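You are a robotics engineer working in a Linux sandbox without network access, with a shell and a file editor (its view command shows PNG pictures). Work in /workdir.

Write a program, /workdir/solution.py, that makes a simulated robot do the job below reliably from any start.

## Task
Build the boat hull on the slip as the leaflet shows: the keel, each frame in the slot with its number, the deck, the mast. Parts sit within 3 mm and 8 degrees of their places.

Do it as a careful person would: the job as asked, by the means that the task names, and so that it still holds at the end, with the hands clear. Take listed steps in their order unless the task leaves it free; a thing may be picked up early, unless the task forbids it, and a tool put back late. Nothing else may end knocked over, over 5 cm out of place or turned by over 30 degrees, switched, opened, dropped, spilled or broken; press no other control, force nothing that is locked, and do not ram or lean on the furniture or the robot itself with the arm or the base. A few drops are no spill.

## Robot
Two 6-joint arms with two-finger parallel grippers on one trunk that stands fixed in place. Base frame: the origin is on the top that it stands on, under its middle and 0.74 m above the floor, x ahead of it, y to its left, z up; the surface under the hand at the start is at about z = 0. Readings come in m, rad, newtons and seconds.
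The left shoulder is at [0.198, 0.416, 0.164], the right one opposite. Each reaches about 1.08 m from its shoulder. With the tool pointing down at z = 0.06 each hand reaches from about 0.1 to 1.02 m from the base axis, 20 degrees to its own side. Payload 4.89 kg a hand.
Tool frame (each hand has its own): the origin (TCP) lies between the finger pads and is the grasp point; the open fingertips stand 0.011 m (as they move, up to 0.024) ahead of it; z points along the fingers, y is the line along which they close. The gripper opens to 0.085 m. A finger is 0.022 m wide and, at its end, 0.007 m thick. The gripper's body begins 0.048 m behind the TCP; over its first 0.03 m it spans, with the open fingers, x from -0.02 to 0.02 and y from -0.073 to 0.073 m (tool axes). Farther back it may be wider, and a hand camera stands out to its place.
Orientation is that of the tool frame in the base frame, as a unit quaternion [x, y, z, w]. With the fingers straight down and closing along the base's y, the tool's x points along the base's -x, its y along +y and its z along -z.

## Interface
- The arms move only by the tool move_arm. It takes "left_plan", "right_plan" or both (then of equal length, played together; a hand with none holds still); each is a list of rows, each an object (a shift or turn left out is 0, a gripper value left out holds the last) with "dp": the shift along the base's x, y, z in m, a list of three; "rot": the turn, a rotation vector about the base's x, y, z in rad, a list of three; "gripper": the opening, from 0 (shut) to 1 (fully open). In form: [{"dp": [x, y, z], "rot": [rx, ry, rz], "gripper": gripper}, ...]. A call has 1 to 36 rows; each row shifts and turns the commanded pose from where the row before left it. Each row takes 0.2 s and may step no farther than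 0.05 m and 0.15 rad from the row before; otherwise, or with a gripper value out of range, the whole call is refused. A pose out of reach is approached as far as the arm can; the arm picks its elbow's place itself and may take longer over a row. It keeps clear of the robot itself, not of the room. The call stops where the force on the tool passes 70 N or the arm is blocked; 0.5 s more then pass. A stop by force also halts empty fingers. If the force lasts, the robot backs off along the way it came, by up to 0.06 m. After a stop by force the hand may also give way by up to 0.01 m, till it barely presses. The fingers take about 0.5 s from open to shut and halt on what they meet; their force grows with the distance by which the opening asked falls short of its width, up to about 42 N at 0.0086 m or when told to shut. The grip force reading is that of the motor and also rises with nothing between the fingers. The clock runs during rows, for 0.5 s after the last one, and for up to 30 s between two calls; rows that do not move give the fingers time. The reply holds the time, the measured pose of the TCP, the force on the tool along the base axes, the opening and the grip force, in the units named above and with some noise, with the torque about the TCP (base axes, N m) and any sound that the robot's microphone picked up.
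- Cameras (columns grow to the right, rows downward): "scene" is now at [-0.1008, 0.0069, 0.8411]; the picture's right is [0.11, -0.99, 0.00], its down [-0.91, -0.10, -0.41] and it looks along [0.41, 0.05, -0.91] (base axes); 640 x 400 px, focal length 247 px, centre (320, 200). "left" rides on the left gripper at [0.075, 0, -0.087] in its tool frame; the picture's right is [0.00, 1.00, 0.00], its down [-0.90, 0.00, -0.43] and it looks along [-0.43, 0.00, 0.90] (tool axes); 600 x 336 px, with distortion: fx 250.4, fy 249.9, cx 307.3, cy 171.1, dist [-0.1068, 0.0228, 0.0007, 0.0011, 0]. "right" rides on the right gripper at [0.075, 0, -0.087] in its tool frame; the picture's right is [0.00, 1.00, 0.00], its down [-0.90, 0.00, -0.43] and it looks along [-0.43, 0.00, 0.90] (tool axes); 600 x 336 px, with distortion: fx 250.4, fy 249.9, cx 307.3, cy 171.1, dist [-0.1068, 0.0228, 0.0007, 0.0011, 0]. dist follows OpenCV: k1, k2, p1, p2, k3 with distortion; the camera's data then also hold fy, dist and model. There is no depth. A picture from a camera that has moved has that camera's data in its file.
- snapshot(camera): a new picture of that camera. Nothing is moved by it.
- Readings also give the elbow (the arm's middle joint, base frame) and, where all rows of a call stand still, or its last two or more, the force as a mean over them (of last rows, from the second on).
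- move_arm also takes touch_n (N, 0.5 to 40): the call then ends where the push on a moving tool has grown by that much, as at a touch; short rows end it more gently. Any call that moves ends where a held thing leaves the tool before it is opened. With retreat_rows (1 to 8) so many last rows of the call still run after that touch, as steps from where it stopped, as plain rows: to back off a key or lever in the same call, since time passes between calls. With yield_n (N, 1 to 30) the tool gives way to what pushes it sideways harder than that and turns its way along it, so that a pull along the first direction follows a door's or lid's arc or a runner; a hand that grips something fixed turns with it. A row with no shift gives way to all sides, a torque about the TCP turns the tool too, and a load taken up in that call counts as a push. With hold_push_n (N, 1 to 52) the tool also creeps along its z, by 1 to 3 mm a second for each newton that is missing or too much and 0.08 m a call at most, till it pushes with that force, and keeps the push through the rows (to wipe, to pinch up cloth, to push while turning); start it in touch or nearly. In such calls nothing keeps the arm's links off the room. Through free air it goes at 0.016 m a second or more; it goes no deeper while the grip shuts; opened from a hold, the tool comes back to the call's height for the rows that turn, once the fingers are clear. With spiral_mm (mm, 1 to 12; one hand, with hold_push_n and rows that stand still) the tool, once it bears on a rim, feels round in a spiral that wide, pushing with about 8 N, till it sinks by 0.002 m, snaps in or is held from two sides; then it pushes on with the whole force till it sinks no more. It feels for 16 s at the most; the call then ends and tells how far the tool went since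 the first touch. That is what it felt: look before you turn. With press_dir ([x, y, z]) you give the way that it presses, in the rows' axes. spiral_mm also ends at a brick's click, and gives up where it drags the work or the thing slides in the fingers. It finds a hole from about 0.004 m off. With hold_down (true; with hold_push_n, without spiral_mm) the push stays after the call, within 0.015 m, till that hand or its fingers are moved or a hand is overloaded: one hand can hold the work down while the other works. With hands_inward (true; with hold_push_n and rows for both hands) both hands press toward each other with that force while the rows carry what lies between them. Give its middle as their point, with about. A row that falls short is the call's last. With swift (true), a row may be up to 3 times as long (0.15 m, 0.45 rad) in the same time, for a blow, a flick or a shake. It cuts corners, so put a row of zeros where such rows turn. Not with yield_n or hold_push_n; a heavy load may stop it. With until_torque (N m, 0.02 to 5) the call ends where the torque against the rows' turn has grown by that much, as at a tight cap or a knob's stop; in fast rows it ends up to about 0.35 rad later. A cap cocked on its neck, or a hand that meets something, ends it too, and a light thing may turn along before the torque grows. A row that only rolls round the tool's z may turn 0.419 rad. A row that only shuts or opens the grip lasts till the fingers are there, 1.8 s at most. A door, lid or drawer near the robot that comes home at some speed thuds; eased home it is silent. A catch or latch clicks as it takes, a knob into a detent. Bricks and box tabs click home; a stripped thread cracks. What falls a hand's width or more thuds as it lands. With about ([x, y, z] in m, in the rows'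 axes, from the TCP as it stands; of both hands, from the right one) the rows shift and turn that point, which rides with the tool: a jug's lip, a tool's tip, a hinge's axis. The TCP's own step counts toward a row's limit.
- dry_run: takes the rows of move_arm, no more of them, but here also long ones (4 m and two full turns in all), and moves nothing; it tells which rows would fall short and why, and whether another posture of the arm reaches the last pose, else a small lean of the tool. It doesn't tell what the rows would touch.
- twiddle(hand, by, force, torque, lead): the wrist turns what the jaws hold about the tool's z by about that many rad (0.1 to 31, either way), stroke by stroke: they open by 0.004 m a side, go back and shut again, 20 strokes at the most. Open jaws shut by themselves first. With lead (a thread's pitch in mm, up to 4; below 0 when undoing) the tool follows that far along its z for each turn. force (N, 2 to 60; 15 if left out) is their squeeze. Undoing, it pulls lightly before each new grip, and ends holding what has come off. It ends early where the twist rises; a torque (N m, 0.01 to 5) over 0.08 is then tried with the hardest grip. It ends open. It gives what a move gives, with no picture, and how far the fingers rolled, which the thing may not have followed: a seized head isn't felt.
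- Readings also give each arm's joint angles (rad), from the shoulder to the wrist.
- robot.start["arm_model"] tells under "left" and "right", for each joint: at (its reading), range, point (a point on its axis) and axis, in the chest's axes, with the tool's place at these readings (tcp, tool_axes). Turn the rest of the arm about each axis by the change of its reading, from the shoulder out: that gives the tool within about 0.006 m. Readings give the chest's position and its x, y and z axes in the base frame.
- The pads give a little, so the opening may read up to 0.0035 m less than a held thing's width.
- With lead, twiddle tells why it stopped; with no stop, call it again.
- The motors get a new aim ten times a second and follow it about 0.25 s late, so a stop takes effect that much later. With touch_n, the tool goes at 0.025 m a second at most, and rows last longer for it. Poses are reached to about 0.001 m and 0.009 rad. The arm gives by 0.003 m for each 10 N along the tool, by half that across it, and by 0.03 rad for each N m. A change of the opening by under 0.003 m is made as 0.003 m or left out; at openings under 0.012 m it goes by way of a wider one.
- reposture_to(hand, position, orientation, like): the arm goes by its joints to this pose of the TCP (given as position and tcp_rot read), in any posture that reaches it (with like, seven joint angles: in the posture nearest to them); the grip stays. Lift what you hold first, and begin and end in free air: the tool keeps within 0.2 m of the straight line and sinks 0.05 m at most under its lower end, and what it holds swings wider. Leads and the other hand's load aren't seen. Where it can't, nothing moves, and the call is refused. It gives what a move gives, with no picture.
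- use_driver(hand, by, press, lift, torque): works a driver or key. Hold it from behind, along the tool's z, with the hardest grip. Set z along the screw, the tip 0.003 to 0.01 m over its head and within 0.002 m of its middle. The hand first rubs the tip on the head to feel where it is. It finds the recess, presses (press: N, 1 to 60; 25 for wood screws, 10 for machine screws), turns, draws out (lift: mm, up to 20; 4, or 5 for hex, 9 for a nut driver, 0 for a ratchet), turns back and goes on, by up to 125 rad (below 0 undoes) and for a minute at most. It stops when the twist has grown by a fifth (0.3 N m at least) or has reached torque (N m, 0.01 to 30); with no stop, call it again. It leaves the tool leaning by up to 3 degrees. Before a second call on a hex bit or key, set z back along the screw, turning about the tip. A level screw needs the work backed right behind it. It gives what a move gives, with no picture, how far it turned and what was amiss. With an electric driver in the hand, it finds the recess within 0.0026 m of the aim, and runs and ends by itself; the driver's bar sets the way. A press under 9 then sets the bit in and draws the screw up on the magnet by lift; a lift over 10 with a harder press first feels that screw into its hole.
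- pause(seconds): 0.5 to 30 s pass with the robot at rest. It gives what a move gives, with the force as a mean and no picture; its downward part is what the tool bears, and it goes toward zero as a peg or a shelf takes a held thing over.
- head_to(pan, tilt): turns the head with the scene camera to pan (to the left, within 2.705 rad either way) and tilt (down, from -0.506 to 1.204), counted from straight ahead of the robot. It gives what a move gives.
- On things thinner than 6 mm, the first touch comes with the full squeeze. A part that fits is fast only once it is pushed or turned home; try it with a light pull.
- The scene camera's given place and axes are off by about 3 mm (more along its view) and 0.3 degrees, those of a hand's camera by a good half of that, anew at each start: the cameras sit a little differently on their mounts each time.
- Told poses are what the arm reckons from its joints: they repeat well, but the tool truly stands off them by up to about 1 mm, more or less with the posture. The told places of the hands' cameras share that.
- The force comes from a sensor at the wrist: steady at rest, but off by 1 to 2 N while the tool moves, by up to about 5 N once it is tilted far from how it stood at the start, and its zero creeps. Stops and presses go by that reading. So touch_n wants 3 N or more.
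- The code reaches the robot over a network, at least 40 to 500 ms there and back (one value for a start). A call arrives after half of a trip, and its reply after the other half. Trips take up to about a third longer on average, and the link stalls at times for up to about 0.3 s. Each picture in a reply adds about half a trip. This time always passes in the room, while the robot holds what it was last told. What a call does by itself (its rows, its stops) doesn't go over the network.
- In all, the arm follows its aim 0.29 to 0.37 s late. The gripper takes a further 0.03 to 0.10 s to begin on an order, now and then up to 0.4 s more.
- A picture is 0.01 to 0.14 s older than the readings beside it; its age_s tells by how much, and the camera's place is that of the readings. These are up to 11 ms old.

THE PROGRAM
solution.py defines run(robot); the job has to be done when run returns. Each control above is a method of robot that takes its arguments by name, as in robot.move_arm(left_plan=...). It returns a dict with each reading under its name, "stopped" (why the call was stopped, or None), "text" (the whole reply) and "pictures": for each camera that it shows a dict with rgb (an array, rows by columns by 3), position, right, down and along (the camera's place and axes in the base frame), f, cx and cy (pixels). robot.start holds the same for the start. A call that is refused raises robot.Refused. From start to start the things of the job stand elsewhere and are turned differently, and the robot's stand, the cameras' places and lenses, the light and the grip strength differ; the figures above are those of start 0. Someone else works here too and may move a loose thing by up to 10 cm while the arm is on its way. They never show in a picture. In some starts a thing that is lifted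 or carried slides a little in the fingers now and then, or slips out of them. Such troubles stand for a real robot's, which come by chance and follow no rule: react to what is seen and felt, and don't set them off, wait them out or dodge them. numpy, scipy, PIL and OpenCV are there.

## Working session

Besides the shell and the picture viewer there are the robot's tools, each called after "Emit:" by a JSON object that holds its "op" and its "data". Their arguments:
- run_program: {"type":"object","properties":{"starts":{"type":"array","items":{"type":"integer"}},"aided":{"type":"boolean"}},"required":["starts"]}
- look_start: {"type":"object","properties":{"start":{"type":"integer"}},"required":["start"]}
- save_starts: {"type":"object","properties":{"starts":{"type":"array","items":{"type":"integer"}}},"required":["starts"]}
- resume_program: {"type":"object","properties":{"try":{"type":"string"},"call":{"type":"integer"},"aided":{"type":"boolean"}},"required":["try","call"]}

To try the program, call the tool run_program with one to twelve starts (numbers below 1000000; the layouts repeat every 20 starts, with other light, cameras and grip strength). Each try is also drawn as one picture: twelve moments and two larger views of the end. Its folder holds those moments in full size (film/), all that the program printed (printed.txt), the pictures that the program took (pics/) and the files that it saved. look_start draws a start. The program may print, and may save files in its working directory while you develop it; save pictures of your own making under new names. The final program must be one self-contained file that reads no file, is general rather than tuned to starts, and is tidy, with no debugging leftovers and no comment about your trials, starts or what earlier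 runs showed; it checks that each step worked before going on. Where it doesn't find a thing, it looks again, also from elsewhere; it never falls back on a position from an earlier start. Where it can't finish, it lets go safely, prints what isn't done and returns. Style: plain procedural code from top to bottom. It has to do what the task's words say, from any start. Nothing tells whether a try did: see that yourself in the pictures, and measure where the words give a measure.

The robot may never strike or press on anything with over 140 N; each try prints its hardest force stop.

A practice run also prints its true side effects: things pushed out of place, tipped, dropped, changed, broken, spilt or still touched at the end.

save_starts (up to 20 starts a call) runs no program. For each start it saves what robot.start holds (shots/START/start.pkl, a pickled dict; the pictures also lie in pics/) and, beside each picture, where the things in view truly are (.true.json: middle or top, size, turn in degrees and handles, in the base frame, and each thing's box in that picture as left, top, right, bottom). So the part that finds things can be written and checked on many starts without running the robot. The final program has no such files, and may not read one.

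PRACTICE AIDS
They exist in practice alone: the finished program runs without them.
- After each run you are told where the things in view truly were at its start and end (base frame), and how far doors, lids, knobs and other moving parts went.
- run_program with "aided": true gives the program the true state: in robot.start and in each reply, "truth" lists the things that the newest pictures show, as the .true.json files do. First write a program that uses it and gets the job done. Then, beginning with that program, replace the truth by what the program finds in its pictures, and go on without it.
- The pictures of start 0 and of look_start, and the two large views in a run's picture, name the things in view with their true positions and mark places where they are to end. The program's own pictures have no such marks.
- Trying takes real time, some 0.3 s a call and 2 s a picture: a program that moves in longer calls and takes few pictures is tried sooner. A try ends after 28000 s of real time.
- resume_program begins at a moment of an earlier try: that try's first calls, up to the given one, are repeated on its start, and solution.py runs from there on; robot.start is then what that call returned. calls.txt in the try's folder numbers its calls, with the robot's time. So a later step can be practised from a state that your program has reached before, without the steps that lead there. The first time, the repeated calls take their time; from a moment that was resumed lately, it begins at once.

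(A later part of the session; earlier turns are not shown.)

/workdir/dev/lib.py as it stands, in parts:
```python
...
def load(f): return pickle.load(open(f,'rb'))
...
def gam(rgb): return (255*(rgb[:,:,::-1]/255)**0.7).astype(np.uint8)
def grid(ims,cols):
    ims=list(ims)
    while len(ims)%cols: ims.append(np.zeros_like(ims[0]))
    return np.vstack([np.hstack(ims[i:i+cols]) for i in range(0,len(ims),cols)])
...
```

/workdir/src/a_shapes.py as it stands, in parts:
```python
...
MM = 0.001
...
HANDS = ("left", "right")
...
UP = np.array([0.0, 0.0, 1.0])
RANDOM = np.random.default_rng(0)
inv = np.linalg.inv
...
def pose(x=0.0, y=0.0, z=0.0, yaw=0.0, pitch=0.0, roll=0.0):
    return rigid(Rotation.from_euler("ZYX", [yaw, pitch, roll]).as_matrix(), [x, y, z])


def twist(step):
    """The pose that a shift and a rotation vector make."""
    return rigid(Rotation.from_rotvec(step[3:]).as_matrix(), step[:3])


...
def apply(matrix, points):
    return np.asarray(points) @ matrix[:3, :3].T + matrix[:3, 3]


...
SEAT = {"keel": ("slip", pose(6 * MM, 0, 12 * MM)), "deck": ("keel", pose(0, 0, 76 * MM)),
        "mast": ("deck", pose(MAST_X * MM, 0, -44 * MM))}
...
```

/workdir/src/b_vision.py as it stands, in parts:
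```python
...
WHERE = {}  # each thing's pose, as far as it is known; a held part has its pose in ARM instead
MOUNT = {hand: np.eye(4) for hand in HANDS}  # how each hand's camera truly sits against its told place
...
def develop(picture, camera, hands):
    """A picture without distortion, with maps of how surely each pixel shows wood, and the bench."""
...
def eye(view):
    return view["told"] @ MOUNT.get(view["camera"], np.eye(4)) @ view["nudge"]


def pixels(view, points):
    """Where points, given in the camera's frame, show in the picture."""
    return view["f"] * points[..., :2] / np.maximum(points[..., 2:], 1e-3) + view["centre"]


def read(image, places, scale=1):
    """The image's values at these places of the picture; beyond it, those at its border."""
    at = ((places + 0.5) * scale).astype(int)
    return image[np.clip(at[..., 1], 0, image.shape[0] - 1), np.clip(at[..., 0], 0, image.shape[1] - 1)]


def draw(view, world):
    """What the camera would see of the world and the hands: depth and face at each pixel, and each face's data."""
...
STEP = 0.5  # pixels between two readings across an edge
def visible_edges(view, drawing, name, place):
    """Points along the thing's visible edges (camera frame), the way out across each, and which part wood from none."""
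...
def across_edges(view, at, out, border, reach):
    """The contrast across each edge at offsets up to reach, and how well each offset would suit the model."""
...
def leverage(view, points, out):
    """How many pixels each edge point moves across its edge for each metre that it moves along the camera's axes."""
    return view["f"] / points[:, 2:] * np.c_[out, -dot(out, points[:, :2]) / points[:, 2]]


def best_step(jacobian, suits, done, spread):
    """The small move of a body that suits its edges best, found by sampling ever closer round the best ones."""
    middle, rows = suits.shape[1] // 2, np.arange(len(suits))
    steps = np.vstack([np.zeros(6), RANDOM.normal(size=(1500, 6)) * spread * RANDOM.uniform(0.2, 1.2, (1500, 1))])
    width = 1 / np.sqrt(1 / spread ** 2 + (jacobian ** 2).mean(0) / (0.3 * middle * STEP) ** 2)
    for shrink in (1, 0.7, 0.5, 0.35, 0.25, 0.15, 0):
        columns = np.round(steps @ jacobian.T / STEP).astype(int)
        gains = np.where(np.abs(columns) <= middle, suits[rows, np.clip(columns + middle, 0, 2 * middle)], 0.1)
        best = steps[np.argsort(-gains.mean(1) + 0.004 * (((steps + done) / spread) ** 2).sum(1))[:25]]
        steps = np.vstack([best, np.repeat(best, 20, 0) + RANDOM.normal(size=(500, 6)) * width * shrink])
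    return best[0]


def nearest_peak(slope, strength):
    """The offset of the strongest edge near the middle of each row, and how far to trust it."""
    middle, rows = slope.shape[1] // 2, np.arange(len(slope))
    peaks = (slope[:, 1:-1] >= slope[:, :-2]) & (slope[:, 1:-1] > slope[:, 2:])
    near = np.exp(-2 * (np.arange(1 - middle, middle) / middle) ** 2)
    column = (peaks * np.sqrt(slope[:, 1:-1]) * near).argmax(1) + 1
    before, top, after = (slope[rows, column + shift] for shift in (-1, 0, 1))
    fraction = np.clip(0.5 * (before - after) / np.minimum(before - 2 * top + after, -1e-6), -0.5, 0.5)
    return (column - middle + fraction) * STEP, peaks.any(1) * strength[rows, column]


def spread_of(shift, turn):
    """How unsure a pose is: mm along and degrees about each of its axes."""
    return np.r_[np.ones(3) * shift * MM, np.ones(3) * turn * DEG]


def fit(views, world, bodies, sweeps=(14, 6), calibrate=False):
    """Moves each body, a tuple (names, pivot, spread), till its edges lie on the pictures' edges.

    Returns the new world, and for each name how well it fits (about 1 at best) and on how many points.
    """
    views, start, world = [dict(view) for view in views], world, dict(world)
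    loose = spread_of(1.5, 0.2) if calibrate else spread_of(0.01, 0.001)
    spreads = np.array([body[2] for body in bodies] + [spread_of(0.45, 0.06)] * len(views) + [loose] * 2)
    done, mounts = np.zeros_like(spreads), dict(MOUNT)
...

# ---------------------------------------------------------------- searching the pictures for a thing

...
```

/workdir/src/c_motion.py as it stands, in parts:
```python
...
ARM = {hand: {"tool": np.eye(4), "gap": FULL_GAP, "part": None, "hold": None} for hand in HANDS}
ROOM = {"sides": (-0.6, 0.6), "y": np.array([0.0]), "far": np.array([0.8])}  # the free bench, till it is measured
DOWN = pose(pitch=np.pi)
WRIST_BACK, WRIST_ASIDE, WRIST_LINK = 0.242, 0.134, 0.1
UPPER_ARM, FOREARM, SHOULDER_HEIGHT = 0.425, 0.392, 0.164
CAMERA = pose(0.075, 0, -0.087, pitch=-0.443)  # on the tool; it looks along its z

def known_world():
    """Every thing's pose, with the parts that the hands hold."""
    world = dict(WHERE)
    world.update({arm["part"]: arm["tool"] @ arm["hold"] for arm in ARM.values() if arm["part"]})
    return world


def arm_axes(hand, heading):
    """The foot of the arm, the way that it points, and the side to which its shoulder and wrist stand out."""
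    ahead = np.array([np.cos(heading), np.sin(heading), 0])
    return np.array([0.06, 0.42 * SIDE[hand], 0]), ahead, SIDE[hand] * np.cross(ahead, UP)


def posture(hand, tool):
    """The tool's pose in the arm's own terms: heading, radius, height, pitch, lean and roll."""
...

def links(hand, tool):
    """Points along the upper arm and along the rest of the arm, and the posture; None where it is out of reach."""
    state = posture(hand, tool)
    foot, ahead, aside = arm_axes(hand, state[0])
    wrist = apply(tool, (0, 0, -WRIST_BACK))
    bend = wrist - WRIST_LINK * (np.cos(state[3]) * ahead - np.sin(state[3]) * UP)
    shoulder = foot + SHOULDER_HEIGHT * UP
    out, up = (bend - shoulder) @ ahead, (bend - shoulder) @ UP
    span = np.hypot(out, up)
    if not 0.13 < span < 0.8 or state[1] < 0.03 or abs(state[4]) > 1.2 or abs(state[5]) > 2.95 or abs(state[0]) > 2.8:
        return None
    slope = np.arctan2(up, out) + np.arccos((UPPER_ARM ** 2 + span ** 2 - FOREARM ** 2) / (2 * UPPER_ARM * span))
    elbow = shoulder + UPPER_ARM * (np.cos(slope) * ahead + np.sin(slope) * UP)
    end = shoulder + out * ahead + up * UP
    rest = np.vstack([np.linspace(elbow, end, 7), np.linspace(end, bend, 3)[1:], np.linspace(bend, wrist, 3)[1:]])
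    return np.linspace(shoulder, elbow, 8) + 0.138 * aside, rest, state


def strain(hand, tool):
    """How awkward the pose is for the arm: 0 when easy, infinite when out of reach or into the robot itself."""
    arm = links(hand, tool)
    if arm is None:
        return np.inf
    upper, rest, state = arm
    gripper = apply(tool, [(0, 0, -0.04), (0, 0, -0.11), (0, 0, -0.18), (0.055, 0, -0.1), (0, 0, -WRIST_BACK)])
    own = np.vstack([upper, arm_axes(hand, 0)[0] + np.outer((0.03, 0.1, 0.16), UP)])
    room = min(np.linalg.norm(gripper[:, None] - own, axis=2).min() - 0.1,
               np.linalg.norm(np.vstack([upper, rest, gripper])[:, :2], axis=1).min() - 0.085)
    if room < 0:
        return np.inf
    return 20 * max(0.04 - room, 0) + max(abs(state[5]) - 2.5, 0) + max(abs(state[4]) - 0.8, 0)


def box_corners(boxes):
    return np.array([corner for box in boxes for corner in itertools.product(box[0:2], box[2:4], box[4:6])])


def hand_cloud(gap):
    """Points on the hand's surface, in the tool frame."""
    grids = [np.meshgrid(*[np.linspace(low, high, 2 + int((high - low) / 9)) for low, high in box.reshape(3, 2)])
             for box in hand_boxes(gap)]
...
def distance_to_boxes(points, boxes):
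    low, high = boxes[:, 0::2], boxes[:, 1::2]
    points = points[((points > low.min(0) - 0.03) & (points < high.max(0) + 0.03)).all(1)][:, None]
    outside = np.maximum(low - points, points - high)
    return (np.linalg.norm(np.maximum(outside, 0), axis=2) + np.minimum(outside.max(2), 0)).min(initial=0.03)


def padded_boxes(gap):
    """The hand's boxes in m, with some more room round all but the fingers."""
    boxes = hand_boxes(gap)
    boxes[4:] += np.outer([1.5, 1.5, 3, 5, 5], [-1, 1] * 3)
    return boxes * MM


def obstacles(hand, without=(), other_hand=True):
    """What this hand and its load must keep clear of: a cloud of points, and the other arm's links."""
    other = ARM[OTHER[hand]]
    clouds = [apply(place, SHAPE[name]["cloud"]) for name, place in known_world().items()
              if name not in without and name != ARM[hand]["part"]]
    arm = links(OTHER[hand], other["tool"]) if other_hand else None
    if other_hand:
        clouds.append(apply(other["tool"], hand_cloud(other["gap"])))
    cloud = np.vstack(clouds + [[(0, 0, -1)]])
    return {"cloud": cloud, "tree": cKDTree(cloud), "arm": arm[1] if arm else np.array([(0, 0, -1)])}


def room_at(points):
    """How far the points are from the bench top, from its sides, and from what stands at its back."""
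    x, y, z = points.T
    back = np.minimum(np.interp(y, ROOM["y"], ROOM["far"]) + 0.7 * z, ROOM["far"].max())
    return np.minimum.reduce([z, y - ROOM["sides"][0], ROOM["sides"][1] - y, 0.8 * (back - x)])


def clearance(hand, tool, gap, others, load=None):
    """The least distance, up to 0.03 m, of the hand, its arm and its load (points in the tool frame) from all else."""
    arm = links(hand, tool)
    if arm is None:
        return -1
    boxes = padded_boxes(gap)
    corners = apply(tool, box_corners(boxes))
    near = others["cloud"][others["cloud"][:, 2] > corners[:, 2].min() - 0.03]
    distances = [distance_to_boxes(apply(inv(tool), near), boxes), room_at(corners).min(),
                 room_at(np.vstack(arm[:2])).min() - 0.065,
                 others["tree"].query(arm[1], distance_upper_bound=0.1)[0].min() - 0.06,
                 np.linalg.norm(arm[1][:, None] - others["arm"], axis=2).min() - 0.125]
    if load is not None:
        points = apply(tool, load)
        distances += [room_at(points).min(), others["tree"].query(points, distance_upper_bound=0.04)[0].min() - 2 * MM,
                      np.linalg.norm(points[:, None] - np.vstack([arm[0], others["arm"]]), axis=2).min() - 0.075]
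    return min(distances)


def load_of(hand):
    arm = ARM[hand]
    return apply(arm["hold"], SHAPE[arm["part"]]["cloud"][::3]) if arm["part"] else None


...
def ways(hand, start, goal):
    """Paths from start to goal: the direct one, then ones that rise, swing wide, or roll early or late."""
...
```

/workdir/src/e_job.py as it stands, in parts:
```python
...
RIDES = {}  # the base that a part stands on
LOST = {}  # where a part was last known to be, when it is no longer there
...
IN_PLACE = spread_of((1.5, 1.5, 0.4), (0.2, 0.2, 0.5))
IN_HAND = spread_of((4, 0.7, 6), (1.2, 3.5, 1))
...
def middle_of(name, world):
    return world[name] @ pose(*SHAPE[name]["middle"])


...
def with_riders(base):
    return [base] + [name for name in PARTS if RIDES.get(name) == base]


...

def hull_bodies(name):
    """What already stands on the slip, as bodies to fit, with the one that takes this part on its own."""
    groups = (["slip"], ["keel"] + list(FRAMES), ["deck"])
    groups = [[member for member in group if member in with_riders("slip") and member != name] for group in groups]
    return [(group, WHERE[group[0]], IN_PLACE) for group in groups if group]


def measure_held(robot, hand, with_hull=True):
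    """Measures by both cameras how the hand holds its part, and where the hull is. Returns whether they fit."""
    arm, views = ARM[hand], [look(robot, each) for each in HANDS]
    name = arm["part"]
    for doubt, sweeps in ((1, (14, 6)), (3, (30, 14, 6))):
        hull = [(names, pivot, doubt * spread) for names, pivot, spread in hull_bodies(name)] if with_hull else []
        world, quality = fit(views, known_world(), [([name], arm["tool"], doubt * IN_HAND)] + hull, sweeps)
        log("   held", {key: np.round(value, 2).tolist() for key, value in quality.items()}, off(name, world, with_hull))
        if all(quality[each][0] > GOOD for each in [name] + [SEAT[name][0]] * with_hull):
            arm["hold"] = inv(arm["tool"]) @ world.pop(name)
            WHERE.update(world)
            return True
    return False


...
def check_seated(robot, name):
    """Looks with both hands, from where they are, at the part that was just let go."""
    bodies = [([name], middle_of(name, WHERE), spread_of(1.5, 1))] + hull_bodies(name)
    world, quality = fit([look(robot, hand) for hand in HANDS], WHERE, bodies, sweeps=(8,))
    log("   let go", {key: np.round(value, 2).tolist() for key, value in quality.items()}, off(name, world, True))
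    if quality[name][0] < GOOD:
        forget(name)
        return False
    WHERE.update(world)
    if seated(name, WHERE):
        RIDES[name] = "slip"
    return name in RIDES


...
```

```bash
cd /workdir; grep -n "held {'deck'\|line up\|STOP\|seat error deck" runs/009_start8/log.txt | awk -F'#' '$2+0>270 && $2+0<372' | sed -E "s/'frame [0-9]': \[[^]]*\],? ?//g; s/the force on the tool changed by as much as was asked; the commanded pose now l//" | cut -c1-220; sed -n 380,460p runs/009_start8/log.txt | grep -v " dry \|candidate" | sed -E "s/'frame [0-9]': \[[^]]*\],? ?//g" | cut -c1-220
```

```text
170: 388.4 #277 p93    held {'deck': [0.79, 639.0], 'slip': [0.67, 419.0], 'keel': [0.93, 206.0], } off(-0.9 0.7 -1.3 tilt 1/1) rel(-3.4 -1.7 -2.0)
171: 388.4 #277 p93    line up [-1.8 -2.  17. ] [ 0.    0.53 -0.08]
172: 391.0 #280 p95    held {'deck': [0.78, 650.0], 'slip': [0.66, 419.0], 'keel': [0.86, 98.0], } off(3.7 -2.7 -1.8 tilt 2/1) rel(0.3 -4.7 -2.2)
173: 391.0 #280 p95    line up [ 3.7 -1.2 -0.1] [ 1.28  0.67 -0.55]
174: 393.0 #283 p97    held {'deck': [0.76, 644.0], 'slip': [0.64, 419.0], 'keel': [0.86, 93.0], } off(3.8 -2.8 -2.1 tilt 0/1) rel(0.5 -4.4 -2.2)
175: 393.0 #283 p97    line up [ 0.4  0.1 -0.2] [-0.15  0.06 -0.16]
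176: 395.4 #284 p97 STOP stopped in row 3 (right hand):  [[0.1, 0.0, 0.7]]
177: 395.4 #286 p99    held {'deck': [0.78, 643.0], 'slip': [0.66, 419.0], 'keel': [0.77, 55.0], } off(3.6 -3.4 -2.2 tilt 1/1) rel(0.2 -5.1 -2.3)
178: 395.4 #286 p99    seat error deck [-0.1  0.3  5.7] [-0.2  0.5 -0. ]
179: 397.7 #289 p101    held {'deck': [0.79, 655.0], 'slip': [0.67, 419.0], 'keel': [0.88, 141.0], } off(3.4 -3.7 -2.8 tilt 1/1) rel(0.0 -5.5 -2.7)
180: 397.7 #289 p101    line up [-0.1 -0.1  7.3] [-0.13  0.58  0.03]
181: 399.8 #292 p103    held {'deck': [0.78, 646.0], 'slip': [0.65, 419.0], 'keel': [0.86, 93.0], } off(3.5 -3.5 -2.8 tilt 0/1) rel(0.3 -5.1 -2.6)
182: 399.8 #292 p103    line up [0.  0.3 0.4] [-0.36 -0.14  0.05]
183: 402.2 #293 p103 STOP stopped in row 3 (right hand):  [[0.1, -0.4, 0.9]]
184: 402.2 #295 p105    held {'deck': [0.78, 641.0], 'slip': [0.64, 417.0], 'keel': [0.77, 53.0], } off(2.8 -2.7 -3.1 tilt 1/1) rel(-0.8 -4.7 -2.9)
185: 402.2 #295 p105    seat error deck [-0.3  0.7  6.1] [-0.3  0.5  0.1]
191: 408.5 #305 p108    held {'deck': [0.76, 642.0], 'slip': [0.67, 246.0], 'keel': [0.66, 44.0], } off(3.2 -2.7 -2.3 tilt 1/1) rel(2.4 -5.6 -2.2)
192: 408.5 #305 p108    line up [2.7 1.6 6.8] [-1.52  0.31  0.49]
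193: 410.7 #308 p110    held {'deck': [0.75, 635.0], 'slip': [0.67, 249.0], 'keel': [0.66, 25.0], } off(4.1 -2.7 -2.6 tilt 0/1) rel(3.7 -5.6 -2.6)
194: 410.7 #308 p110    line up [0.5 0.1 0.4] [-0.26  0.04  0.12]
195: 413.1 #309 p110 STOP stopped in row 3 (right hand):  [[0.6, -0.7, 0.7]]
196: 413.1 #311 p112    held {'deck': [0.91, 622.0], 'slip': [0.65, 226.0], 'keel': [0.44, 9.0], } off(-0.4 1.0 0.1 tilt 1/1) rel(-0.6 -0.7 -0.1)
197: 413.1 #311 p112    held {'deck': [0.9, 621.0], 'slip': [0.66, 222.0], 'keel': [0.51, 34.0], } off(-1.0 0.8 -0.7 tilt 2/1) rel(-1.2 -1.5 -1.9)
198: 415.9 #314 p114    held {'deck': [0.77, 639.0], 'slip': [0.68, 246.0], 'keel': [0.71, 39.0], } off(3.6 -3.2 -2.7 tilt 1/1) rel(3.3 -6.3 -2.7)
199: 415.9 #314 p114    line up [0.8 0.7 6.3] [-0.77  0.14  0.33]
200: 417.9 #317 p116    held {'deck': [0.77, 637.0], 'slip': [0.69, 246.0], 'keel': [0.65, 24.0], } off(3.6 -3.1 -2.4 tilt 0/1) rel(3.3 -6.1 -2.5)
201: 417.9 #317 p116    line up [-0.1  0.3  0.5] [-0.26 -0.09 -0.1 ]
202: 420.4 #318 p116 STOP stopped in row 3 (right hand):  [[0.7, -0.8, 1.0]]
203: 420.4 #320 p118    held {'deck': [0.79, 645.0], 'slip': [0.66, 228.0], 'keel': [0.41, 9.0], } off(3.0 -0.4 -1.3 tilt 2/1) rel(3.0 -3.2 -1.5)
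204: 420.4 #320 p118    held {'deck': [0.9, 628.0], 'slip': [0.67, 217.0], 'keel': [0.47, 12.0], } off(-0.1 1.9 0.4 tilt 0/1) rel(-0.2 0.0 -0.9)
240: 433.6 #354 p121    held {'deck': [0.9, 635.0], 'slip': [0.75, 186.0], 'keel': [0.71, 38.0], } off(-0.3 0.0 1.2 tilt 1/1) rel(0.8 -0.8 0.9)
241: 433.6 #354 p121    line up [-5.2  3.3  9.9] [ 0.85 -0.16 -0.31]
242: 435.8 #357 p123    held {'deck': [0.88, 634.0], 'slip': [0.72, 185.0], 'keel': [0.35, 10.0], } off(-1.2 -0.8 1.4 tilt 1/0) rel(0.1 -1.4 1.1)
243: 435.8 #357 p123    held {'deck': [0.9, 628.0], 'slip': [0.72, 185.0], 'keel': [0.31, 14.0], } off(-1.3 -1.5 2.0 tilt 1/0) rel(0.7 -2.7 1.6)
254: 442.5 #367 p123 STOP stopped in row 2 (right hand):  [[0.4, -0.6, 1.0]]
 635.6 #485 p154    check keel [  0.73 186.  ]
 635.6 #485 p154    check frame 1 [  0.57 183.  ]
 635.6 #485 p154    check frame 3 [  0.58 220.  ]
 635.6 #485 p154    check deck [8.900e-01 1.407e+03]
 635.6 #485 p154    check mast [ 0.63 96.  ]
 730.4 #527 p166 == mast attempt 2 hand None lost ['frame 2', 'frame 4']
 730.4 #527 p166    seat error mast [ 157.8 -393.1  -42.6] [0.7 3.7 0. ]
 730.4 #527 p166 takes 226 options 60
 730.4 #527 p166 take mast right cost 0.0 [ 0.244 -0.347  0.164] [-0.05  0.03 -1.  ]
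 736.6 #531 p167    before grip {'mast': [0.91, 61.0]} off(1.7 0.7 -3.3 tilt 4/5)
 742.3 #534 p167 MOVED mast [0.24, -0.345, 0.099] -78.0 -> [0.24, -0.344, 0.099] -80.0 4
 742.3 #534 p167    shut on 0.0087 for 0.008400000000000001
 744.3 #535 p167 == mast attempt 3 hand right lost ['frame 2', 'frame 4']
 752.4 #543 p170    held {'mast': [0.95, 165.0], 'slip': [0.7, 210.0], 'keel': [0.56, 46.0], 'deck': [0.93, 548.0]} off(-0.2 1.5 0.5 tilt 1/0) rel(1.0 0.9 0.2)
 752.4 #543 p170    line up [ 0.1  0.3 22.7] [0.29 0.23 0.  ]
 754.9 #546 p172    held {'mast': [0.93, 151.0], 'slip': [0.73, 225.0], 'keel': [0.53, 43.0], 'deck': [0.95, 598.0]} off(-0.3 1.8 0.2 tilt 1/0) rel(0.9 1.1 -0.3)
 754.9 #546 p172    line up [ 0.3  0.2 -0.7] [0.18 0.35 0.  ]
 758.8 #549 p174    held {'mast': [0.79, 95.0], 'slip': [0.79, 302.0], 'keel': [0.54, 45.0], 'deck': [0.94, 695.0]} off(-0.0 1.3 1.4 tilt 0/0) rel(0.9 0.5 0.8)
 758.8 #549 p174    seat error mast [0.  0.4 0.4] [ 0.3 -0.4 -0. ]
 762.9 #553 p176    let go {'mast': [0.94, 125.0], 'slip': [0.76, 226.0], 'keel': [0.57, 39.0], 'deck': [0.95, 611.0]} off(-0.4 1.4 1.9 tilt 0/0) rel(0.8 0.9 1.2)
 762.9 #553 p176    seat error mast [-0.4  0.6  0.8] [-0.  -0.3 -0. ]
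 771.0 #557 p176 END cpu 186
```

```bash
cd /workdir; sed -n 248,256p runs/009_start8/calls.txt | cut -c1-400; cat dev/wrap.py; cat dev/lib.py; cat dev/build.py
```

```text
248 332.6 s snapshot
249 343.2 s dry_run
250 345.0 s move_arm
251 345.2 s dry_run
252 348.2 s move_arm
253 348.3 s snapshot
254 348.6 s dry_run
255 352.9 s move_arm
256 353.0 s snapshot


# ======== development wrapper (not part of the final program)
import pickle, time, traceback
_LOG = open("log.txt", "w"); _S = {"t": 0, "n": 0, "truth": {}, "calls": 0}
_TN={'building slip':('slip',25,0),'boat keel':('keel',42.5,0),'bow frame':('frame 1',30,0),'fore frame':('frame 2',30,0),'midship frame':('frame 3',30,0),'aft frame':('frame 4',30,0),'stern frame':('frame 5',30,0),'boat deck':('deck',12.5,0),'boat mast':('mast',91,0),'frame rack board':('rack',16,0),'keel and deck board':('board',17,90)}
def log(*a): print("%6.1f #%d p%d" % (_S["t"], _S["calls"], _S["n"]), *a, file=_LOG, flush=True)
def off(name, world, rel=False):
    T = _S["truth"]
    if name not in T or name not in world: return ""
    d = (middle_of(name, world)[:3, 3] - T[name]["centre"]) * 1000
    s = "off(%.1f %.1f %.1f tilt %.0f/%s)" % (*d, np.degrees(np.arccos(np.clip(world[name][2, 2], -1, 1))), T[name]["tilt"])
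    if rel and SEAT[name][0] in T:
        b = SEAT[name][0]; s += " rel(%.1f %.1f %.1f)" % tuple(d - (middle_of(b, world)[:3, 3] - T[b]["centre"]) * 1000)
    return s
class _Proxy:
    def __init__(self, robot): self.r = robot; self.start = robot.start; self.Refused = robot.Refused; self.seen(robot.start)
    def seen(self, r):
        _S["t"] = r.get("t", _S["t"])
        held = [a["part"] for a in ARM.values()]
        for t in r.get("truth") or []:
            if t["name"] in _TN:
                k = _TN[t["name"]][0]; o = _S["truth"].get(k)
                if o and k not in held and (np.linalg.norm(np.subtract(o["centre"], t["centre"])) > 0.0025 or abs(o["yaw"] - t["yaw"]) % 358 > 1):
                    log("MOVED", k, o["centre"], o["yaw"], "->", t["centre"], t["yaw"], t["tilt"])
                _S["truth"][k] = t
    def __getattr__(self, name):
        def call(**kw):
            if name == "move_arm": kw = _inject(self.r, kw)
            r = getattr(self.r, name)(**kw); _S["calls"] += 1; self.seen(r)
            if r.get("stopped"): log("STOP", r["stopped"][:110], [r.get(h + "_wrist_force") for h in HANDS if h + "_plan" in kw])
            if r.get("heard"): log("HEARD", r["heard"])
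            if "leant" in r["text"] or name == "move_arm" and "short" in r["text"]: log("TEXT", [l for l in r["text"].split("\n") if "leant" in l or "short" in l])
            if name == "snapshot":
                _S["n"] += 1
                pickle.dump({"pic": r["pictures"][kw["camera"]], "camera": kw["camera"], "ARM": ARM, "WHERE": WHERE, "MOUNT": MOUNT, "RIDES": RIDES, "ROOM": ROOM, "LOST": LOST, "truth": _S["truth"]}, open("v%03d.pkl" % _S["n"], "wb"))
            return r
        return call
def _inject(robot, kw):
    """Fault injection: opens the fingers part way through a carry."""
    for hand in HANDS:
        rows, part = kw.get(hand + "_plan"), ARM[hand]["part"]
        if rows and part and _DROPS.get(part) and len(rows) >= _DROPS[part][0][1] and "touch_n" not in kw:
            share = _DROPS[part].pop(0)[0]; cut = max(1, int(share * len(rows)))
            log("INJECT drop", part, share)
            robot.move_arm(**{hand + "_plan": rows[:cut - 1] + [dict(rows[cut - 1], gripper=min(1, ARM[hand]["gap"] / 0.085 + 0.25))]})
            return {hand + "_plan": [{"gripper": 0}]}
    return kw
_run = run
def run(robot):
    t0 = time.process_time()
    _setup(robot)
    try: _run(_Proxy(robot))
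    except Exception: log(traceback.format_exc()); print("CRASH", traceback.format_exc()[-300:])
    log("END cpu %.0f" % (time.process_time() - t0))
_DROPS = {}
def _setup(robot): pass
import sys,glob,json,time,pickle,os;sys.path.insert(0,'/workdir/dev')
for _f in sorted(glob.glob('/workdir/src/[a-e]_*.py')): exec(compile(open(_f).read(),_f,'exec'))
def load(f): return pickle.load(open(f,'rb'))
TN={'building slip':('slip',25,0),'boat keel':('keel',42.5,0),'bow frame':('frame 1',30,0),'fore frame':('frame 2',30,0),'midship frame':('frame 3',30,0),'aft frame':('frame 4',30,0),'stern frame':('frame 5',30,0),'boat deck':('deck',12.5,0),'boat mast':('mast',91,0),'frame rack board':('rack',16,0),'keel and deck board':('board',17,90)}
def true_world(things,maxtilt=2):
    return {TN[t['name']][0]:pose(*t['centre'],(t['yaw']+TN[t['name']][2])*DEG)@pose(0,0,-TN[t['name']][1]*MM) for t in things if t['name'] in TN and t['tilt']<=maxtilt}
def start_views(s):
    st=load(f'/workdir/shots/{s}/start.pkl');things=[]
    for c in('scene','left','right'): things+=json.load(open(f'/workdir/shots/{s}/pics/000_{c}.true.json'))['things']
    hands={h:(rigid(Rotation.from_quat(st[h+'_tcp_rot']).as_matrix(),st[h+'_position']),st[h+'_finger_gap']) for h in HANDS}
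    return {c:develop(st['pictures'][c],c,hands) for c in('scene','left','right')},true_world(things)
def old_view(f,cam):
    p=load(f);v=develop(p,cam,{cam:(rigid(p['tcp'][1],p['tcp'][0]),p.get('gap',0.085))});v['truth']=p['truth'];return v
def gam(rgb): return (255*(rgb[:,:,::-1]/255)**0.7).astype(np.uint8)
def grid(ims,cols):
    ims=list(ims)
    while len(ims)%cols: ims.append(np.zeros_like(ims[0]))
    return np.vstack([np.hstack(ims[i:i+cols]) for i in range(0,len(ims),cols)])
def overlay(v,world,names=None,sc=1.5):
    im=cv2.resize(gam(v['rgb']),None,fx=sc,fy=sc,interpolation=cv2.INTER_CUBIC);d=draw(v,world)
    for n in names or world:
        P,o,b=visible_edges(v,d,n,world[n])
        for p,bb in zip(pixels(v,P),b): cv2.circle(im,tuple(map(int,(p+.5)*sc*16-8)),10,(255,0,0) if bb else (255,255,0),-1,cv2.LINE_AA,4)
    return im
def err(name,a,b):
    d=min((untwist(inv(b@pose(*SHAPE[name]['middle']))@a@t@pose(*SHAPE[name]['middle'])) for t in likenesses(name)),key=lambda d:np.linalg.norm(d[3:]))
    return '[%5.1f %5.1f %5.1f |%5.1f %5.1f %5.1f]'%(*d[:3]*1000,*d[3:]/DEG)
import sys,glob,re
src=''.join(open(f).read() for f in sorted(glob.glob('/workdir/src/[a-e]_*.py')))
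if sys.argv[1]=='final':
    src=''.join(l for l in src.splitlines(True) if not re.match(r'\s*log\(',l))
else:
    src+=open('/workdir/dev/wrap.py').read()
    for f in sys.argv[2:]: src+=open(f).read()
open('/workdir/solution.py','w').write(src);compile(src,'s','exec');print(len(src.splitlines()),'lines')
```

```bash
cd /workdir; cat > dev/q1.py <<'E'
exec(open('/workdir/dev/lib.py').read())
def log(*a): pass
np.set_printoptions(precision=3,suppress=True)
for n in (86,87,88):
    d=load(f'runs/009_start8/v{n:03d}.pkl')
    for h in HANDS: print(n,h,d['ARM'][h]['tool'][:3,3],d['ARM'][h]['tool'][:3,2],posture(h,d['ARM'][h]['tool']))
    print({k:(t['centre'],t['yaw'],t['tilt']) for k,t in d['truth'].items() if k in('mast','board','deck')})
d=load('runs/009_start8/v087.pkl');ARM.update(d['ARM']);WHERE.update(d['WHERE']);ROOM.update(d['ROOM'])
print(list(WHERE))
o=obstacles('right');print(clearance('right',ARM['right']['tool'],0.085,o))
ims=[]
for n in (86,87,94,95):
    d=load(f'runs/009_start8/v{n:03d}.pkl');ims.append(gam(d['pic']['rgb'].astype(np.float32)))
cv2.imwrite('/tmp/a.png',grid(ims,2))
E
python3 dev/q1.py; tail -30 runs/009_start8/printed.txt; ls runs/009_start8 | head -20
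```

```text
86 left [0.43  0.41  0.331] [-0.281  0.086 -0.956] [ 0.239  0.418  0.331  0.258  0.151 -0.518]
86 right [ 0.43 -0.41  0.33] [-0.282 -0.092 -0.955] [-0.236  0.419  0.33   0.258 -0.156  0.514]
{'deck': ([0.386, -0.341, 0.019], -42.0, 4), 'mast': ([0.213, -0.31, 0.099], -88.0, 0), 'board': ([0.336, -0.226, 0.017], -88.0, 0)}
87 left [0.4   0.361 0.33 ] [-0.301 -0.002 -0.954] [ 0.187  0.395  0.33   0.301  0.054 -0.178]
87 right [ 0.353 -0.397  0.146] [ 0.203  0.353 -0.913] [-0.813  0.213  0.146  0.127  0.4    1.888]
{'deck': ([0.411, -0.351, 0.019], -35.0, 4), 'mast': ([0.241, -0.345, 0.099], -77.0, 5), 'board': ([0.348, -0.243, 0.017], -81.0, 0)}
88 left [0.4   0.361 0.33 ] [-0.301 -0.002 -0.954] [ 0.187  0.395  0.33   0.301  0.054 -0.178]
88 right [ 0.335 -0.294  0.146] [ 0.314 -0.258 -0.914] [ 0.248  0.239  0.146 -0.258 -0.333 -0.902]
{'deck': ([0.411, -0.351, 0.019], -35.0, 4), 'mast': ([0.24, -0.345, 0.099], -78.0, 5), 'board': ([0.348, -0.243, 0.017], -81.0, 0)}
['slip', 'rack', 'board', 'mast', 'keel', 'frame 1', 'frame 2', 'frame 3', 'frame 4', 'frame 5', 'deck']
0.03
Not done: frame 1, frame 2, frame 3, frame 4, frame 5.
calls.txt
film
film.png
log.txt
pics
printed.txt
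solution.py
v001.pkl
v002.pkl
v003.pkl
v004.pkl
v005.pkl
v006.pkl
v007.pkl
v008.pkl
v009.pkl
v010.pkl
v011.pkl
v012.pkl
v013.pkl
```

View /tmp/a.png

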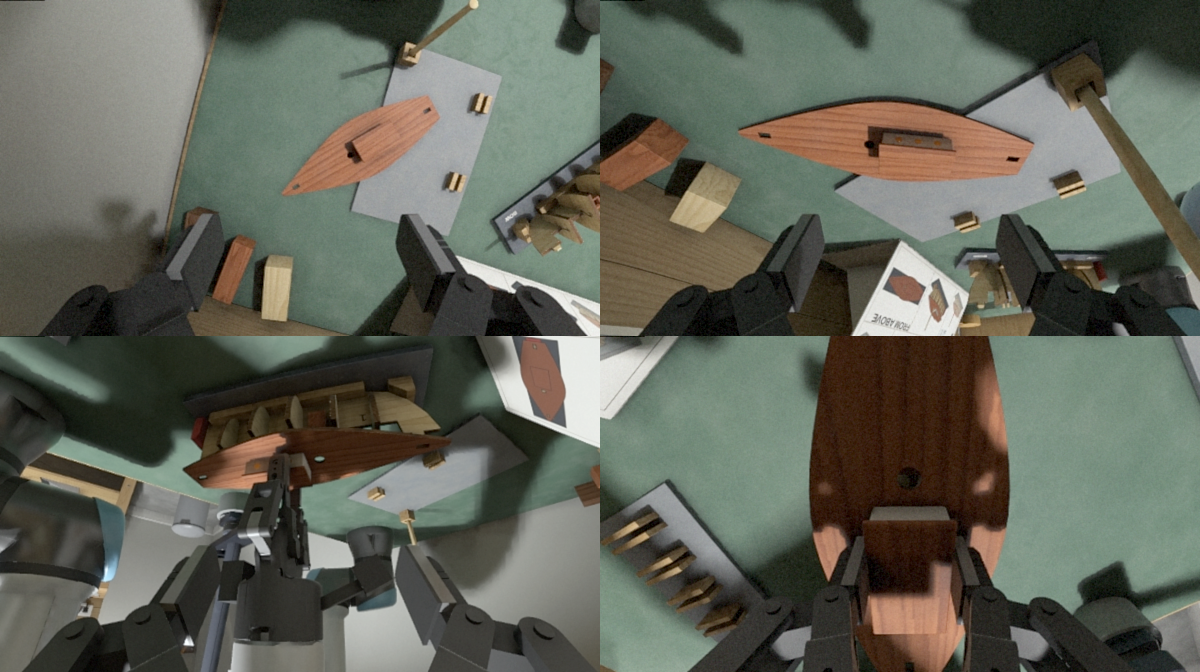

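```bash
cd /workdir; python3 - <<'E'
import re
p='src/c_motion.py';s=open(p).read()
a=s.index('def links(hand, tool):');b=s.index('def box_corners(boxes):')
s=s[:a]+'''def links(hand, tool):
    """The middles of the balls that make up the arm and the hand, and the posture; None where it is out of reach."""
    state = posture(hand, tool)
    foot, ahead, aside = arm_axes(hand, state[0])
    wrist = apply(tool, (0, 0, -WRIST_BACK))
    bend = wrist - WRIST_LINK * (np.cos(state[3]) * ahead - np.sin(state[3]) * UP)
    shoulder = foot + SHOULDER_HEIGHT * UP
    out, up = (bend - shoulder) @ ahead, (bend - shoulder) @ UP
    span = np.hypot(out, up)
    if not 0.13 < span < 0.8 or state[1] < 0.03 or abs(state[4]) > 1.2 or abs(state[5]) > 2.95 or abs(state[0]) > 2.8:
        return None
    slope = np.arctan2(up, out) + np.arccos((UPPER_ARM ** 2 + span ** 2 - FOREARM ** 2) / (2 * UPPER_ARM * span))
    elbow = shoulder + UPPER_ARM * (np.cos(slope) * ahead + np.sin(slope) * UP)
    end = shoulder + out * ahead + up * UP
    runs = ((foot + 0.075 * UP, shoulder, 2), (shoulder + 0.05 * aside, shoulder + 0.158 * aside, 3),
            (shoulder + 0.138 * aside, elbow + 0.138 * aside, 9), (elbow + 0.03 * aside, elbow + 0.09 * aside, 2),
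            (elbow, end, 9), (end + 0.04 * aside, bend, 3), ((bend + wrist) / 2, wrist, 2))
    balls = [np.linspace(*run) for run in runs] + [apply(tool, HAND_BALLS)]
    return np.vstack(balls), state


def gaps_between(balls, part, other_balls, other_part):
    """The least distance between a part of one arm and a part of another, or of the same."""
    between = np.linalg.norm(balls[part, None] - other_balls[other_part], axis=2)
    return (between - RADII[part, None] - RADII[other_part]).min()


def strain(hand, tool):
    """How awkward the pose is for the arm: 0 when easy, infinite when out of reach or into the robot itself."""
    arm = links(hand, tool)
    if arm is None:
        return np.inf
    balls, state = arm
    room = min(gaps_between(balls, GRIPPER, balls, UPPER), (np.linalg.norm(balls[:, :2], axis=1) - RADII).min() - 0.04)
    if room < 0:
        return np.inf
    return 20 * max(0.04 - room, 0) + max(abs(state[5]) - 2.5, 0) + max(abs(state[4]) - 0.8, 0)


'''+s[b:]
s=s.replace('''CAMERA = pose(''','''HAND_BALLS = [(0, 0, -0.262), (0, 0, -0.19), (0, 0, -0.14), (0.06, 0, -0.105), (-0.02, 0, -0.105), (0, 0.03, -0.06),
              (0, -0.03, -0.06), (0, 0, -0.01)]
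RADII = np.repeat([0.07, 0.06, 0.055, 0.04, 0.045, 0.04], [2, 3, 11, 15, 2, 5])
UPPER, LIMB, GRIPPER = slice(0, 14), slice(0, 32), slice(29, None)  # parts of that row of balls
CAMERA = pose(''')
s=s.replace('''    return {"cloud": cloud, "tree": cKDTree(cloud), "arm": arm[1] if arm else np.array([(0, 0, -1)])}''','''    return {"cloud": cloud, "tree": cKDTree(cloud), "arm": arm[0] if arm else np.full((len(RADII), 3), -1.0)}''')
a=s.index('def clearance(');b=s.index('def load_of(')
s=s[:a]+'''def clearance(hand, tool, gap, others, load=None):
    """The least distance, up to 0.03 m, of the hand, its arm and its load (points in the tool frame) from all else."""
    arm = links(hand, tool)
    if arm is None:
        return -1
    balls, boxes = arm[0], padded_boxes(gap)
    corners = apply(tool, box_corners(boxes))
    near = others["cloud"][others["cloud"][:, 2] > corners[:, 2].min() - 0.03]
    distances = [distance_to_boxes(apply(inv(tool), near), boxes), room_at(corners).min(),
                 (room_at(balls) - RADII)[LIMB][2:].min() - 0.01,
                 (others["tree"].query(balls[LIMB], distance_upper_bound=0.11)[0] - RADII[LIMB]).min() - 5 * MM,
                 gaps_between(balls, LIMB, others["arm"], slice(None)) - 0.015,
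                 gaps_between(balls, GRIPPER, others["arm"], LIMB) - 0.015]
    if load is not None:
        points = apply(tool, load)
        distances += [room_at(points).min(), others["tree"].query(points, distance_upper_bound=0.04)[0].min() - 2 * MM]
        for limb, part in ((balls, UPPER), (others["arm"], LIMB)):
            distances.append((np.linalg.norm(points[:, None] - limb[part], axis=2) - RADII[part]).min() - 0.01)
    return min(distances)


'''+s[b:]
open(p,'w').write(s)
E
cat > dev/q1.py <<'E'
exec(open('/workdir/dev/lib.py').read())
def log(*a): pass
np.set_printoptions(precision=3,suppress=True,linewidth=200)
def st(n):
    d=load(f'runs/009_start8/v{n:03d}.pkl');ARM.update(d['ARM']);WHERE.clear();WHERE.update(d['WHERE']);ROOM.update(d['ROOM'])
st(87);print(len(links('right',ARM['right']['tool'])[0]),len(RADII))
o=obstacles('right');print(clearance('right',ARM['right']['tool'],0.085,o))
# actual arm-arm gaps in the run, and refused ways
for n in range(1,177):
    st(n);a,b=(links(h,ARM[h]['tool'])[0] for h in HANDS)
    g=min(gaps_between(a,LIMB,b,slice(None)),gaps_between(a,GRIPPER,b,LIMB))
    if g<0.06: print(n,round(g,3),end='; ')
st(123);print()
o=obstacles('left');goal=pose(0.4,0.36,0.33,pitch=0.3)@DOWN
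for path in itertools.islice(ways('left',ARM['left']['tool'],goal),4):
    print(np.array([min(gaps_between(links('left',t)[0],LIMB,o['arm'],slice(None)),gaps_between(links('left',t)[0],GRIPPER,o['arm'],LIMB)) for t in path[::2]]))
E
python3 dev/q1.py
```

```text
38 38
-0.030732275824060854
19 0.056; 20 0.056; 21 0.037; 22 0.037; 23 0.059; 24 0.059; 29 0.06; 30 0.06; 31 0.06; 32 0.06; 33 0.039; 34 0.039; 38 0.055; 39 0.055; 40 0.055; 41 0.047; 42 0.047; 43 0.047; 44 0.047; 45 0.052; 46 0.052; 47 0.028; 48 0.028; 49 0.056; 50 0.056; 57 0.04; 58 0.04; 67 0.037; 68 0.037; 77 0.04; 78 0.04; 96 0.057; 97 0.057; 98 0.054; 99 0.054; 102 0.058; 103 0.058; 104 0.055; 105 0.055; 106 0.035; 107 0.035; 108 0.035; 109 0.035; 110 0.035; 111 0.03; 112 0.03; 113 0.038; 114 0.038; 115 0.036; 116 0.036; 117 0.031; 118 0.031; 119 0.02; 120 0.02; 121 0.02; 122 0.022; 123 0.022; 
[ 0.022 -0.003 -0.027 -0.058 -0.045 -0.008  0.031  0.071  0.109  0.147  0.175]
[ 0.022  0.001 -0.007 -0.027 -0.044 -0.054 -0.041 -0.005  0.034  0.072  0.11   0.147  0.175]
[ 0.022  0.001 -0.007 -0.027 -0.044 -0.049 -0.057 -0.027 -0.018 -0.003  0.016  0.036  0.059  0.082  0.105  0.13   0.149  0.167  0.175]
[ 0.022  0.001 -0.007 -0.019 -0.025 -0.032 -0.039 -0.039 -0.043 -0.045 -0.036 -0.021 -0.004  0.021  0.047  0.075  0.102  0.129  0.157  0.175]
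```

```bash
cd /workdir; python3 - <<'E'
p='src/b_vision.py';s=open(p).read()
a=s.index('def best_step(');b=s.index('def nearest_peak(')
s=s[:a]+'''def best_step(jacobian, suits, done, spread):
    """The small move of a body that suits its edges best: many guesses are each drawn to the edges near them."""
    middle, rows = suits.shape[1] // 2, np.arange(len(suits))
    offsets = STEP * np.arange(-middle, middle + 1)
    pairs = (jacobian[:, :, None] * jacobian[:, None]).reshape(-1, 36)
    draw_of = np.maximum(suits, 0) ** 3
    stiffness = 0.002 * len(suits) / spread ** 2
    steps = np.vstack([np.zeros(6), RANDOM.normal(size=(299, 6)) * spread * RANDOM.uniform(0.2, 1.3, (299, 1))])
    width = 1 / np.sqrt(1 / spread ** 2 + (jacobian ** 2).mean(0) / (0.3 * middle * STEP) ** 2)
    for shrink in (1, 0.8, 0.6, 0.4, 0):
        for blur in (1.2 + 0.1 * middle * STEP * shrink, 1.5, 1.0):
            mass, moment = (cv2.GaussianBlur(table, (2 * middle + 1, 1), blur / STEP, borderType=cv2.BORDER_CONSTANT)
                            for table in (draw_of, draw_of * offsets))
            for _ in range(2):
                moved = steps @ jacobian.T
                columns = np.clip(np.round(moved / STEP).astype(int) + middle, 0, 2 * middle)
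                weights = mass[rows, columns] * (np.abs(moved) < offsets[-1])
                pulls = (moment[rows, columns] / (mass[rows, columns] + 1e-9) - moved) * weights
                steps += np.linalg.solve((weights @ pairs).reshape(-1, 6, 6) + np.diag(stiffness),
                                         1.5 * (pulls @ jacobian)[..., None])[..., 0]
        columns = np.round(steps @ jacobian.T / STEP).astype(int)
        gains = np.where(np.abs(columns) <= middle, suits[rows, np.clip(columns + middle, 0, 2 * middle)], 0.1)
        best = steps[np.argsort(-gains.mean(1) + 0.004 * (((steps + done) / spread) ** 2).sum(1))[:15]]
        steps = np.vstack([best, np.repeat(best, 7, 0) + RANDOM.normal(size=(105, 6)) * width * shrink])
    return best[0]


'''+s[b:]
a=s.index('def fit(views');b=s.index('# ---------------------------------------------------------------- searching')
s=s[:a]+'''def edge_marks(views, world, bodies, pivots, reach):
    """For each thing in each view: its name, how its edge points move with every unknown, and the contrast there."""
    marks = []
    for number, view in enumerate(views):
        drawing = draw(view, world)
        for name in dict.fromkeys(name for body in bodies for name in body[0]):
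            points, out, border = visible_edges(view, drawing, name, world[name])
            if len(points):
                pull = leverage(view, points, out)
                jacobian = np.zeros((len(points), len(bodies) + len(views) + 2, 6))
                for index, pivot in enumerate(pivots):
                    to_pivot = inv(pivot) @ eye(view)
                    push = pull @ to_pivot[:3, :3].T * (name in bodies[index][0])
                    jacobian[:, index] = np.c_[push, np.cross(apply(to_pivot, points), push)]
                jacobian[:, len(bodies) + number] = -np.c_[pull, np.cross(points, pull)]
                jacobian[:, HANDS.index(view["camera"]) - 2] = jacobian[:, len(bodies) + number]
                marks.append((name, jacobian, *across_edges(view, pixels(view, points), out, border, reach)))
    return marks


def fine_step(marks, done, spreads, reach):
    """The small change of all unknowns together that puts the edge points on the nearest edges."""
    jacobian, slope, strength = (np.vstack([mark[part] for mark in marks]) for part in (1, 2, 3))
    jacobian = jacobian.reshape(len(jacobian), -1)
    offsets, trust = nearest_peak(slope, strength)
    step, stiffness = np.zeros(done.size), spreads.ravel() ** -2
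    for _ in range(6):
        weights = trust / (1 + ((offsets - jacobian @ step) / (0.4 * reach)) ** 2) ** 2
        step = np.linalg.solve(jacobian.T @ (jacobian * weights[:, None]) + np.diag(stiffness),
                               jacobian.T @ (weights * offsets) - stiffness * done.ravel())
    return step.reshape(done.shape)


def fit(views, world, bodies, sweeps=(14, 6), calibrate=False):
    """Moves each body, a tuple (names, pivot, spread), till its edges lie on the pictures' edges.

    A body whose things are also in an earlier one is the play that they have on it. Each camera may be off a little.
    Returns the new world, and for each name how well it fits (about 1 at best) and on how many points.
    """
    views, start, world = [dict(view) for view in views], world, dict(world)
    loose = spread_of(1.5, 0.2) if calibrate else spread_of(0.01, 0.001)
    spreads = np.array([body[2] for body in bodies] + [spread_of(0.45, 0.06)] * len(views) + [loose] * 2)
    done, mounts = np.zeros_like(spreads), dict(MOUNT)
    for reach in sweeps + (3, 2.5, 2, 1):
        pivots = [body[1] @ twist(step) for body, step in zip(bodies, done)]
        marks = edge_marks(views, world, bodies, pivots, reach)
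        if reach == 1 or not marks:
            break
        for index, (names, _, spread) in enumerate(bodies if reach in sweeps else ()):
            own = [mark for mark in marks if mark[0] in names]
            if own and not any(names[0] in body[0] for body in bodies[:index]):
                jacobian, suits = (np.vstack([mark[part] for mark in own]) for part in (1, 4))
                some = RANDOM.permutation(len(suits))[:600]
                done[index] += best_step(jacobian[some, index], suits[some], done[index], spread)
        if reach not in sweeps:
            done += fine_step(marks, done, spreads, reach)
        world = dict(start)
        for (names, pivot, _), step in reversed(list(zip(bodies, done))):
            world.update({name: pivot @ twist(step) @ inv(pivot) @ world[name] for name in names})
        for view, step in zip(views, done[len(bodies):]):
            view["nudge"] = twist(step)
        if calibrate:
            MOUNT.update({hand: mounts[hand] @ twist(step) for hand, step in zip(HANDS, done[-2:])})
    quality = {}
    for name in {name for body in bodies for name in body[0]}:
        suits = np.concatenate([[]] + [mark[4][:, 1:-1].max(1) for mark in marks if mark[0] == name])
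        quality[name] = (suits.sum() / (len(suits) + 10), len(suits))
    return world, quality


'''+s[b:]
open(p,'w').write(s)
p='src/e_job.py';s=open(p).read()
a=s.index('def hull_bodies(');b=s.index('def measure_held(')
s=s[:a]+'''def hull_bodies(doubt=1):
    """The slip with what is built in, and the play of the keel on the slip and of the deck on the keel, to be fitted."""
    names = with_riders("slip")
    bodies = [(names, WHERE["slip"], doubt * IN_PLACE)]
    if "keel" in names:
        bodies.append((names[1:], WHERE["keel"], spread_of((0.4, 0.05, 0.05), (0.3, 0.02, 0.03))))
    if "deck" in names:
        bodies.append((["deck"], WHERE["deck"], spread_of(0.3, 0.15)))
    return bodies


'''+s[b:]
s=s.replace('''hull = [(names, pivot, doubt * spread) for names, pivot, spread in hull_bodies(name)] if with_hull else []''','''hull = hull_bodies(doubt) if with_hull else []''').replace('+ hull_bodies(name)','+ hull_bodies()')
open(p,'w').write(s)
E
cat > dev/b1.py <<'E'
# benchmark of measure_held on a run's pictures
exec(open('/workdir/dev/lib.py').read())
def log(*a): pass
import re
np.set_printoptions(precision=1,suppress=True,linewidth=200)
def restore(run,n):
    d=load(f'{run}/v{n:03d}.pkl')
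    for a,b in((ARM,'ARM'),(WHERE,'WHERE'),(ROOM,'ROOM'),(MOUNT,'MOUNT'),(RIDES,'RIDES'),(LOST,'LOST')): a.clear();a.update(d[b])
    v=develop(d['pic'],d['camera'],{h:(a['tool'],a['gap']) for h,a in ARM.items()});v['truth']=d['truth'];return v
def offs(name,w,T): return (middle_of(name,w)[:3,3]-T[name]['centre'])*1000
if __name__=='__main__':
  run=sys.argv[1];ps=[int(x) for x in sys.argv[2:]]
  for n in ps:
    views=[restore(run,n-1),restore(run,n)];T=views[1]['truth']
    hand=[h for h in HANDS if ARM[h]['part']][0];arm=ARM[hand];name=arm['part'];hold=arm['hold']
    for k in range(3):
        t0=time.time()
        arm['hold']=twist(RANDOM.normal(size=6)*IN_HAND*0.7*(k>0))@hold
        w,q=fit(views,known_world(),[([name],arm['tool'],IN_HAND)]+hull_bodies(),(14,6))
        b=SEAT[name][0]
        print(n,name,'q %.2f/%d base %.2f/%d'%(*q[name],*q[b]),offs(name,w,T),offs(b,w,T),'%.1fs'%(time.time()-t0))
E
python3 dev/b1.py runs/009_start8 93 95 99 108 116 121 123 48 34
```

```text
93 deck q 0.79/639 base 0.92/205 [-0.9  0.8 -1.6] [2.6 2.4 0.7] 0.6s
93 deck q 0.79/641 base 0.92/205 [-0.8  0.8 -1.6] [2.6 2.3 0.7] 0.6s
93 deck q 0.80/668 base 0.92/209 [ 2.6 -3.6 -2. ] [3.5 2.  0.7] 0.6s
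95 deck q 0.77/650 base 0.86/100 [ 3.8 -2.7 -1.9] [3.6 2.1 0.3] 0.5s
95 deck q 0.77/651 base 0.86/100 [ 3.8 -2.8 -1.9] [3.6 2.  0.3] 0.6s
95 deck q 0.76/639 base 0.87/93 [ 0.2  1.5 -1.6] [2.7 2.5 0.3] 0.5s
99 deck q 0.78/641 base 0.77/54 [ 3.6 -3.5 -2.2] [3.3 1.6 0.1] 0.5s
99 deck q 0.78/643 base 0.77/56 [ 3.8 -3.3 -2.2] [3.4 1.7 0. ] 0.6s
99 deck q 0.78/643 base 0.77/54 [ 3.5 -3.6 -2.3] [3.3 1.6 0.1] 0.5s
108 deck q 0.86/618 base 0.79/38 [-1.7  0.7  1.1] [ 0.5  2.1 -0.4] 0.5s
108 deck q 0.76/634 base 0.64/35 [ 3.2 -2.6 -2.3] [ 0.5  2.2 -0.3] 0.5s
108 deck q 0.86/619 base 0.76/34 [-1.8  0.4  0.9] [ 0.5  1.9 -0.3] 0.5s
116 deck q 0.88/633 base 0.70/25 [0.5 0.4 0.6] [-0.5  1.6  0.1] 0.5s
116 deck q 0.89/635 base 0.70/25 [-0.   0.9  1.2] [-0.7  1.8  0.1] 0.5s
116 deck q 0.79/631 base 0.68/23 [ 2.5 -1.  -0.2] [-0.4  2.6 -0.1] 0.5s
121 deck q 0.91/638 base 0.70/36 [-1.1  0.8  1.4] [-0.7  0.6  0.2] 0.5s
121 deck q 0.89/634 base 0.72/36 [-0.3 -0.   1.1] [-0.9  0.9  0.2] 0.5s
121 deck q 0.89/635 base 0.71/37 [-0.4 -0.1  1.1] [-0.9  0.9  0.2] 0.5s
123 deck q 0.88/634 base 0.35/10 [-1.2 -0.8  1.4] [-1.4  0.6  0.2] 0.5s
123 deck q 0.90/634 base 0.35/10 [-1.3 -0.7  1.6] [-1.5  0.7  0.2] 0.5s
123 deck q 0.90/635 base 0.35/10 [-1.4 -0.6  1.6] [-1.6  0.8  0.2] 0.5s
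48 frame 2 q 0.83/50 base 0.97/504 [-0.7  1.1  1.1] [-1.2 -0.6  1.4] 0.4s
48 frame 2 q 0.84/52 base 0.97/504 [-1.   1.   1.1] [-1.2 -0.6  1.4] 0.4s
48 frame 2 q 0.83/56 base 0.97/504 [-1.2  1.9  1.1] [-1.2 -0.6  1.4] 0.4s
34 frame 1 q 0.76/77 base 0.98/591 [-0.7  0.9  2.2] [-1.1 -0.1  1. ] 0.4s
34 frame 1 q 0.79/89 base 0.97/591 [-1.3  0.2  1.2] [-1.  -0.2  1. ] 0.4s
34 frame 1 q 0.80/87 base 0.97/592 [-1.5  0.3  1.2] [-1.  -0.2  1. ] 0.4s
```

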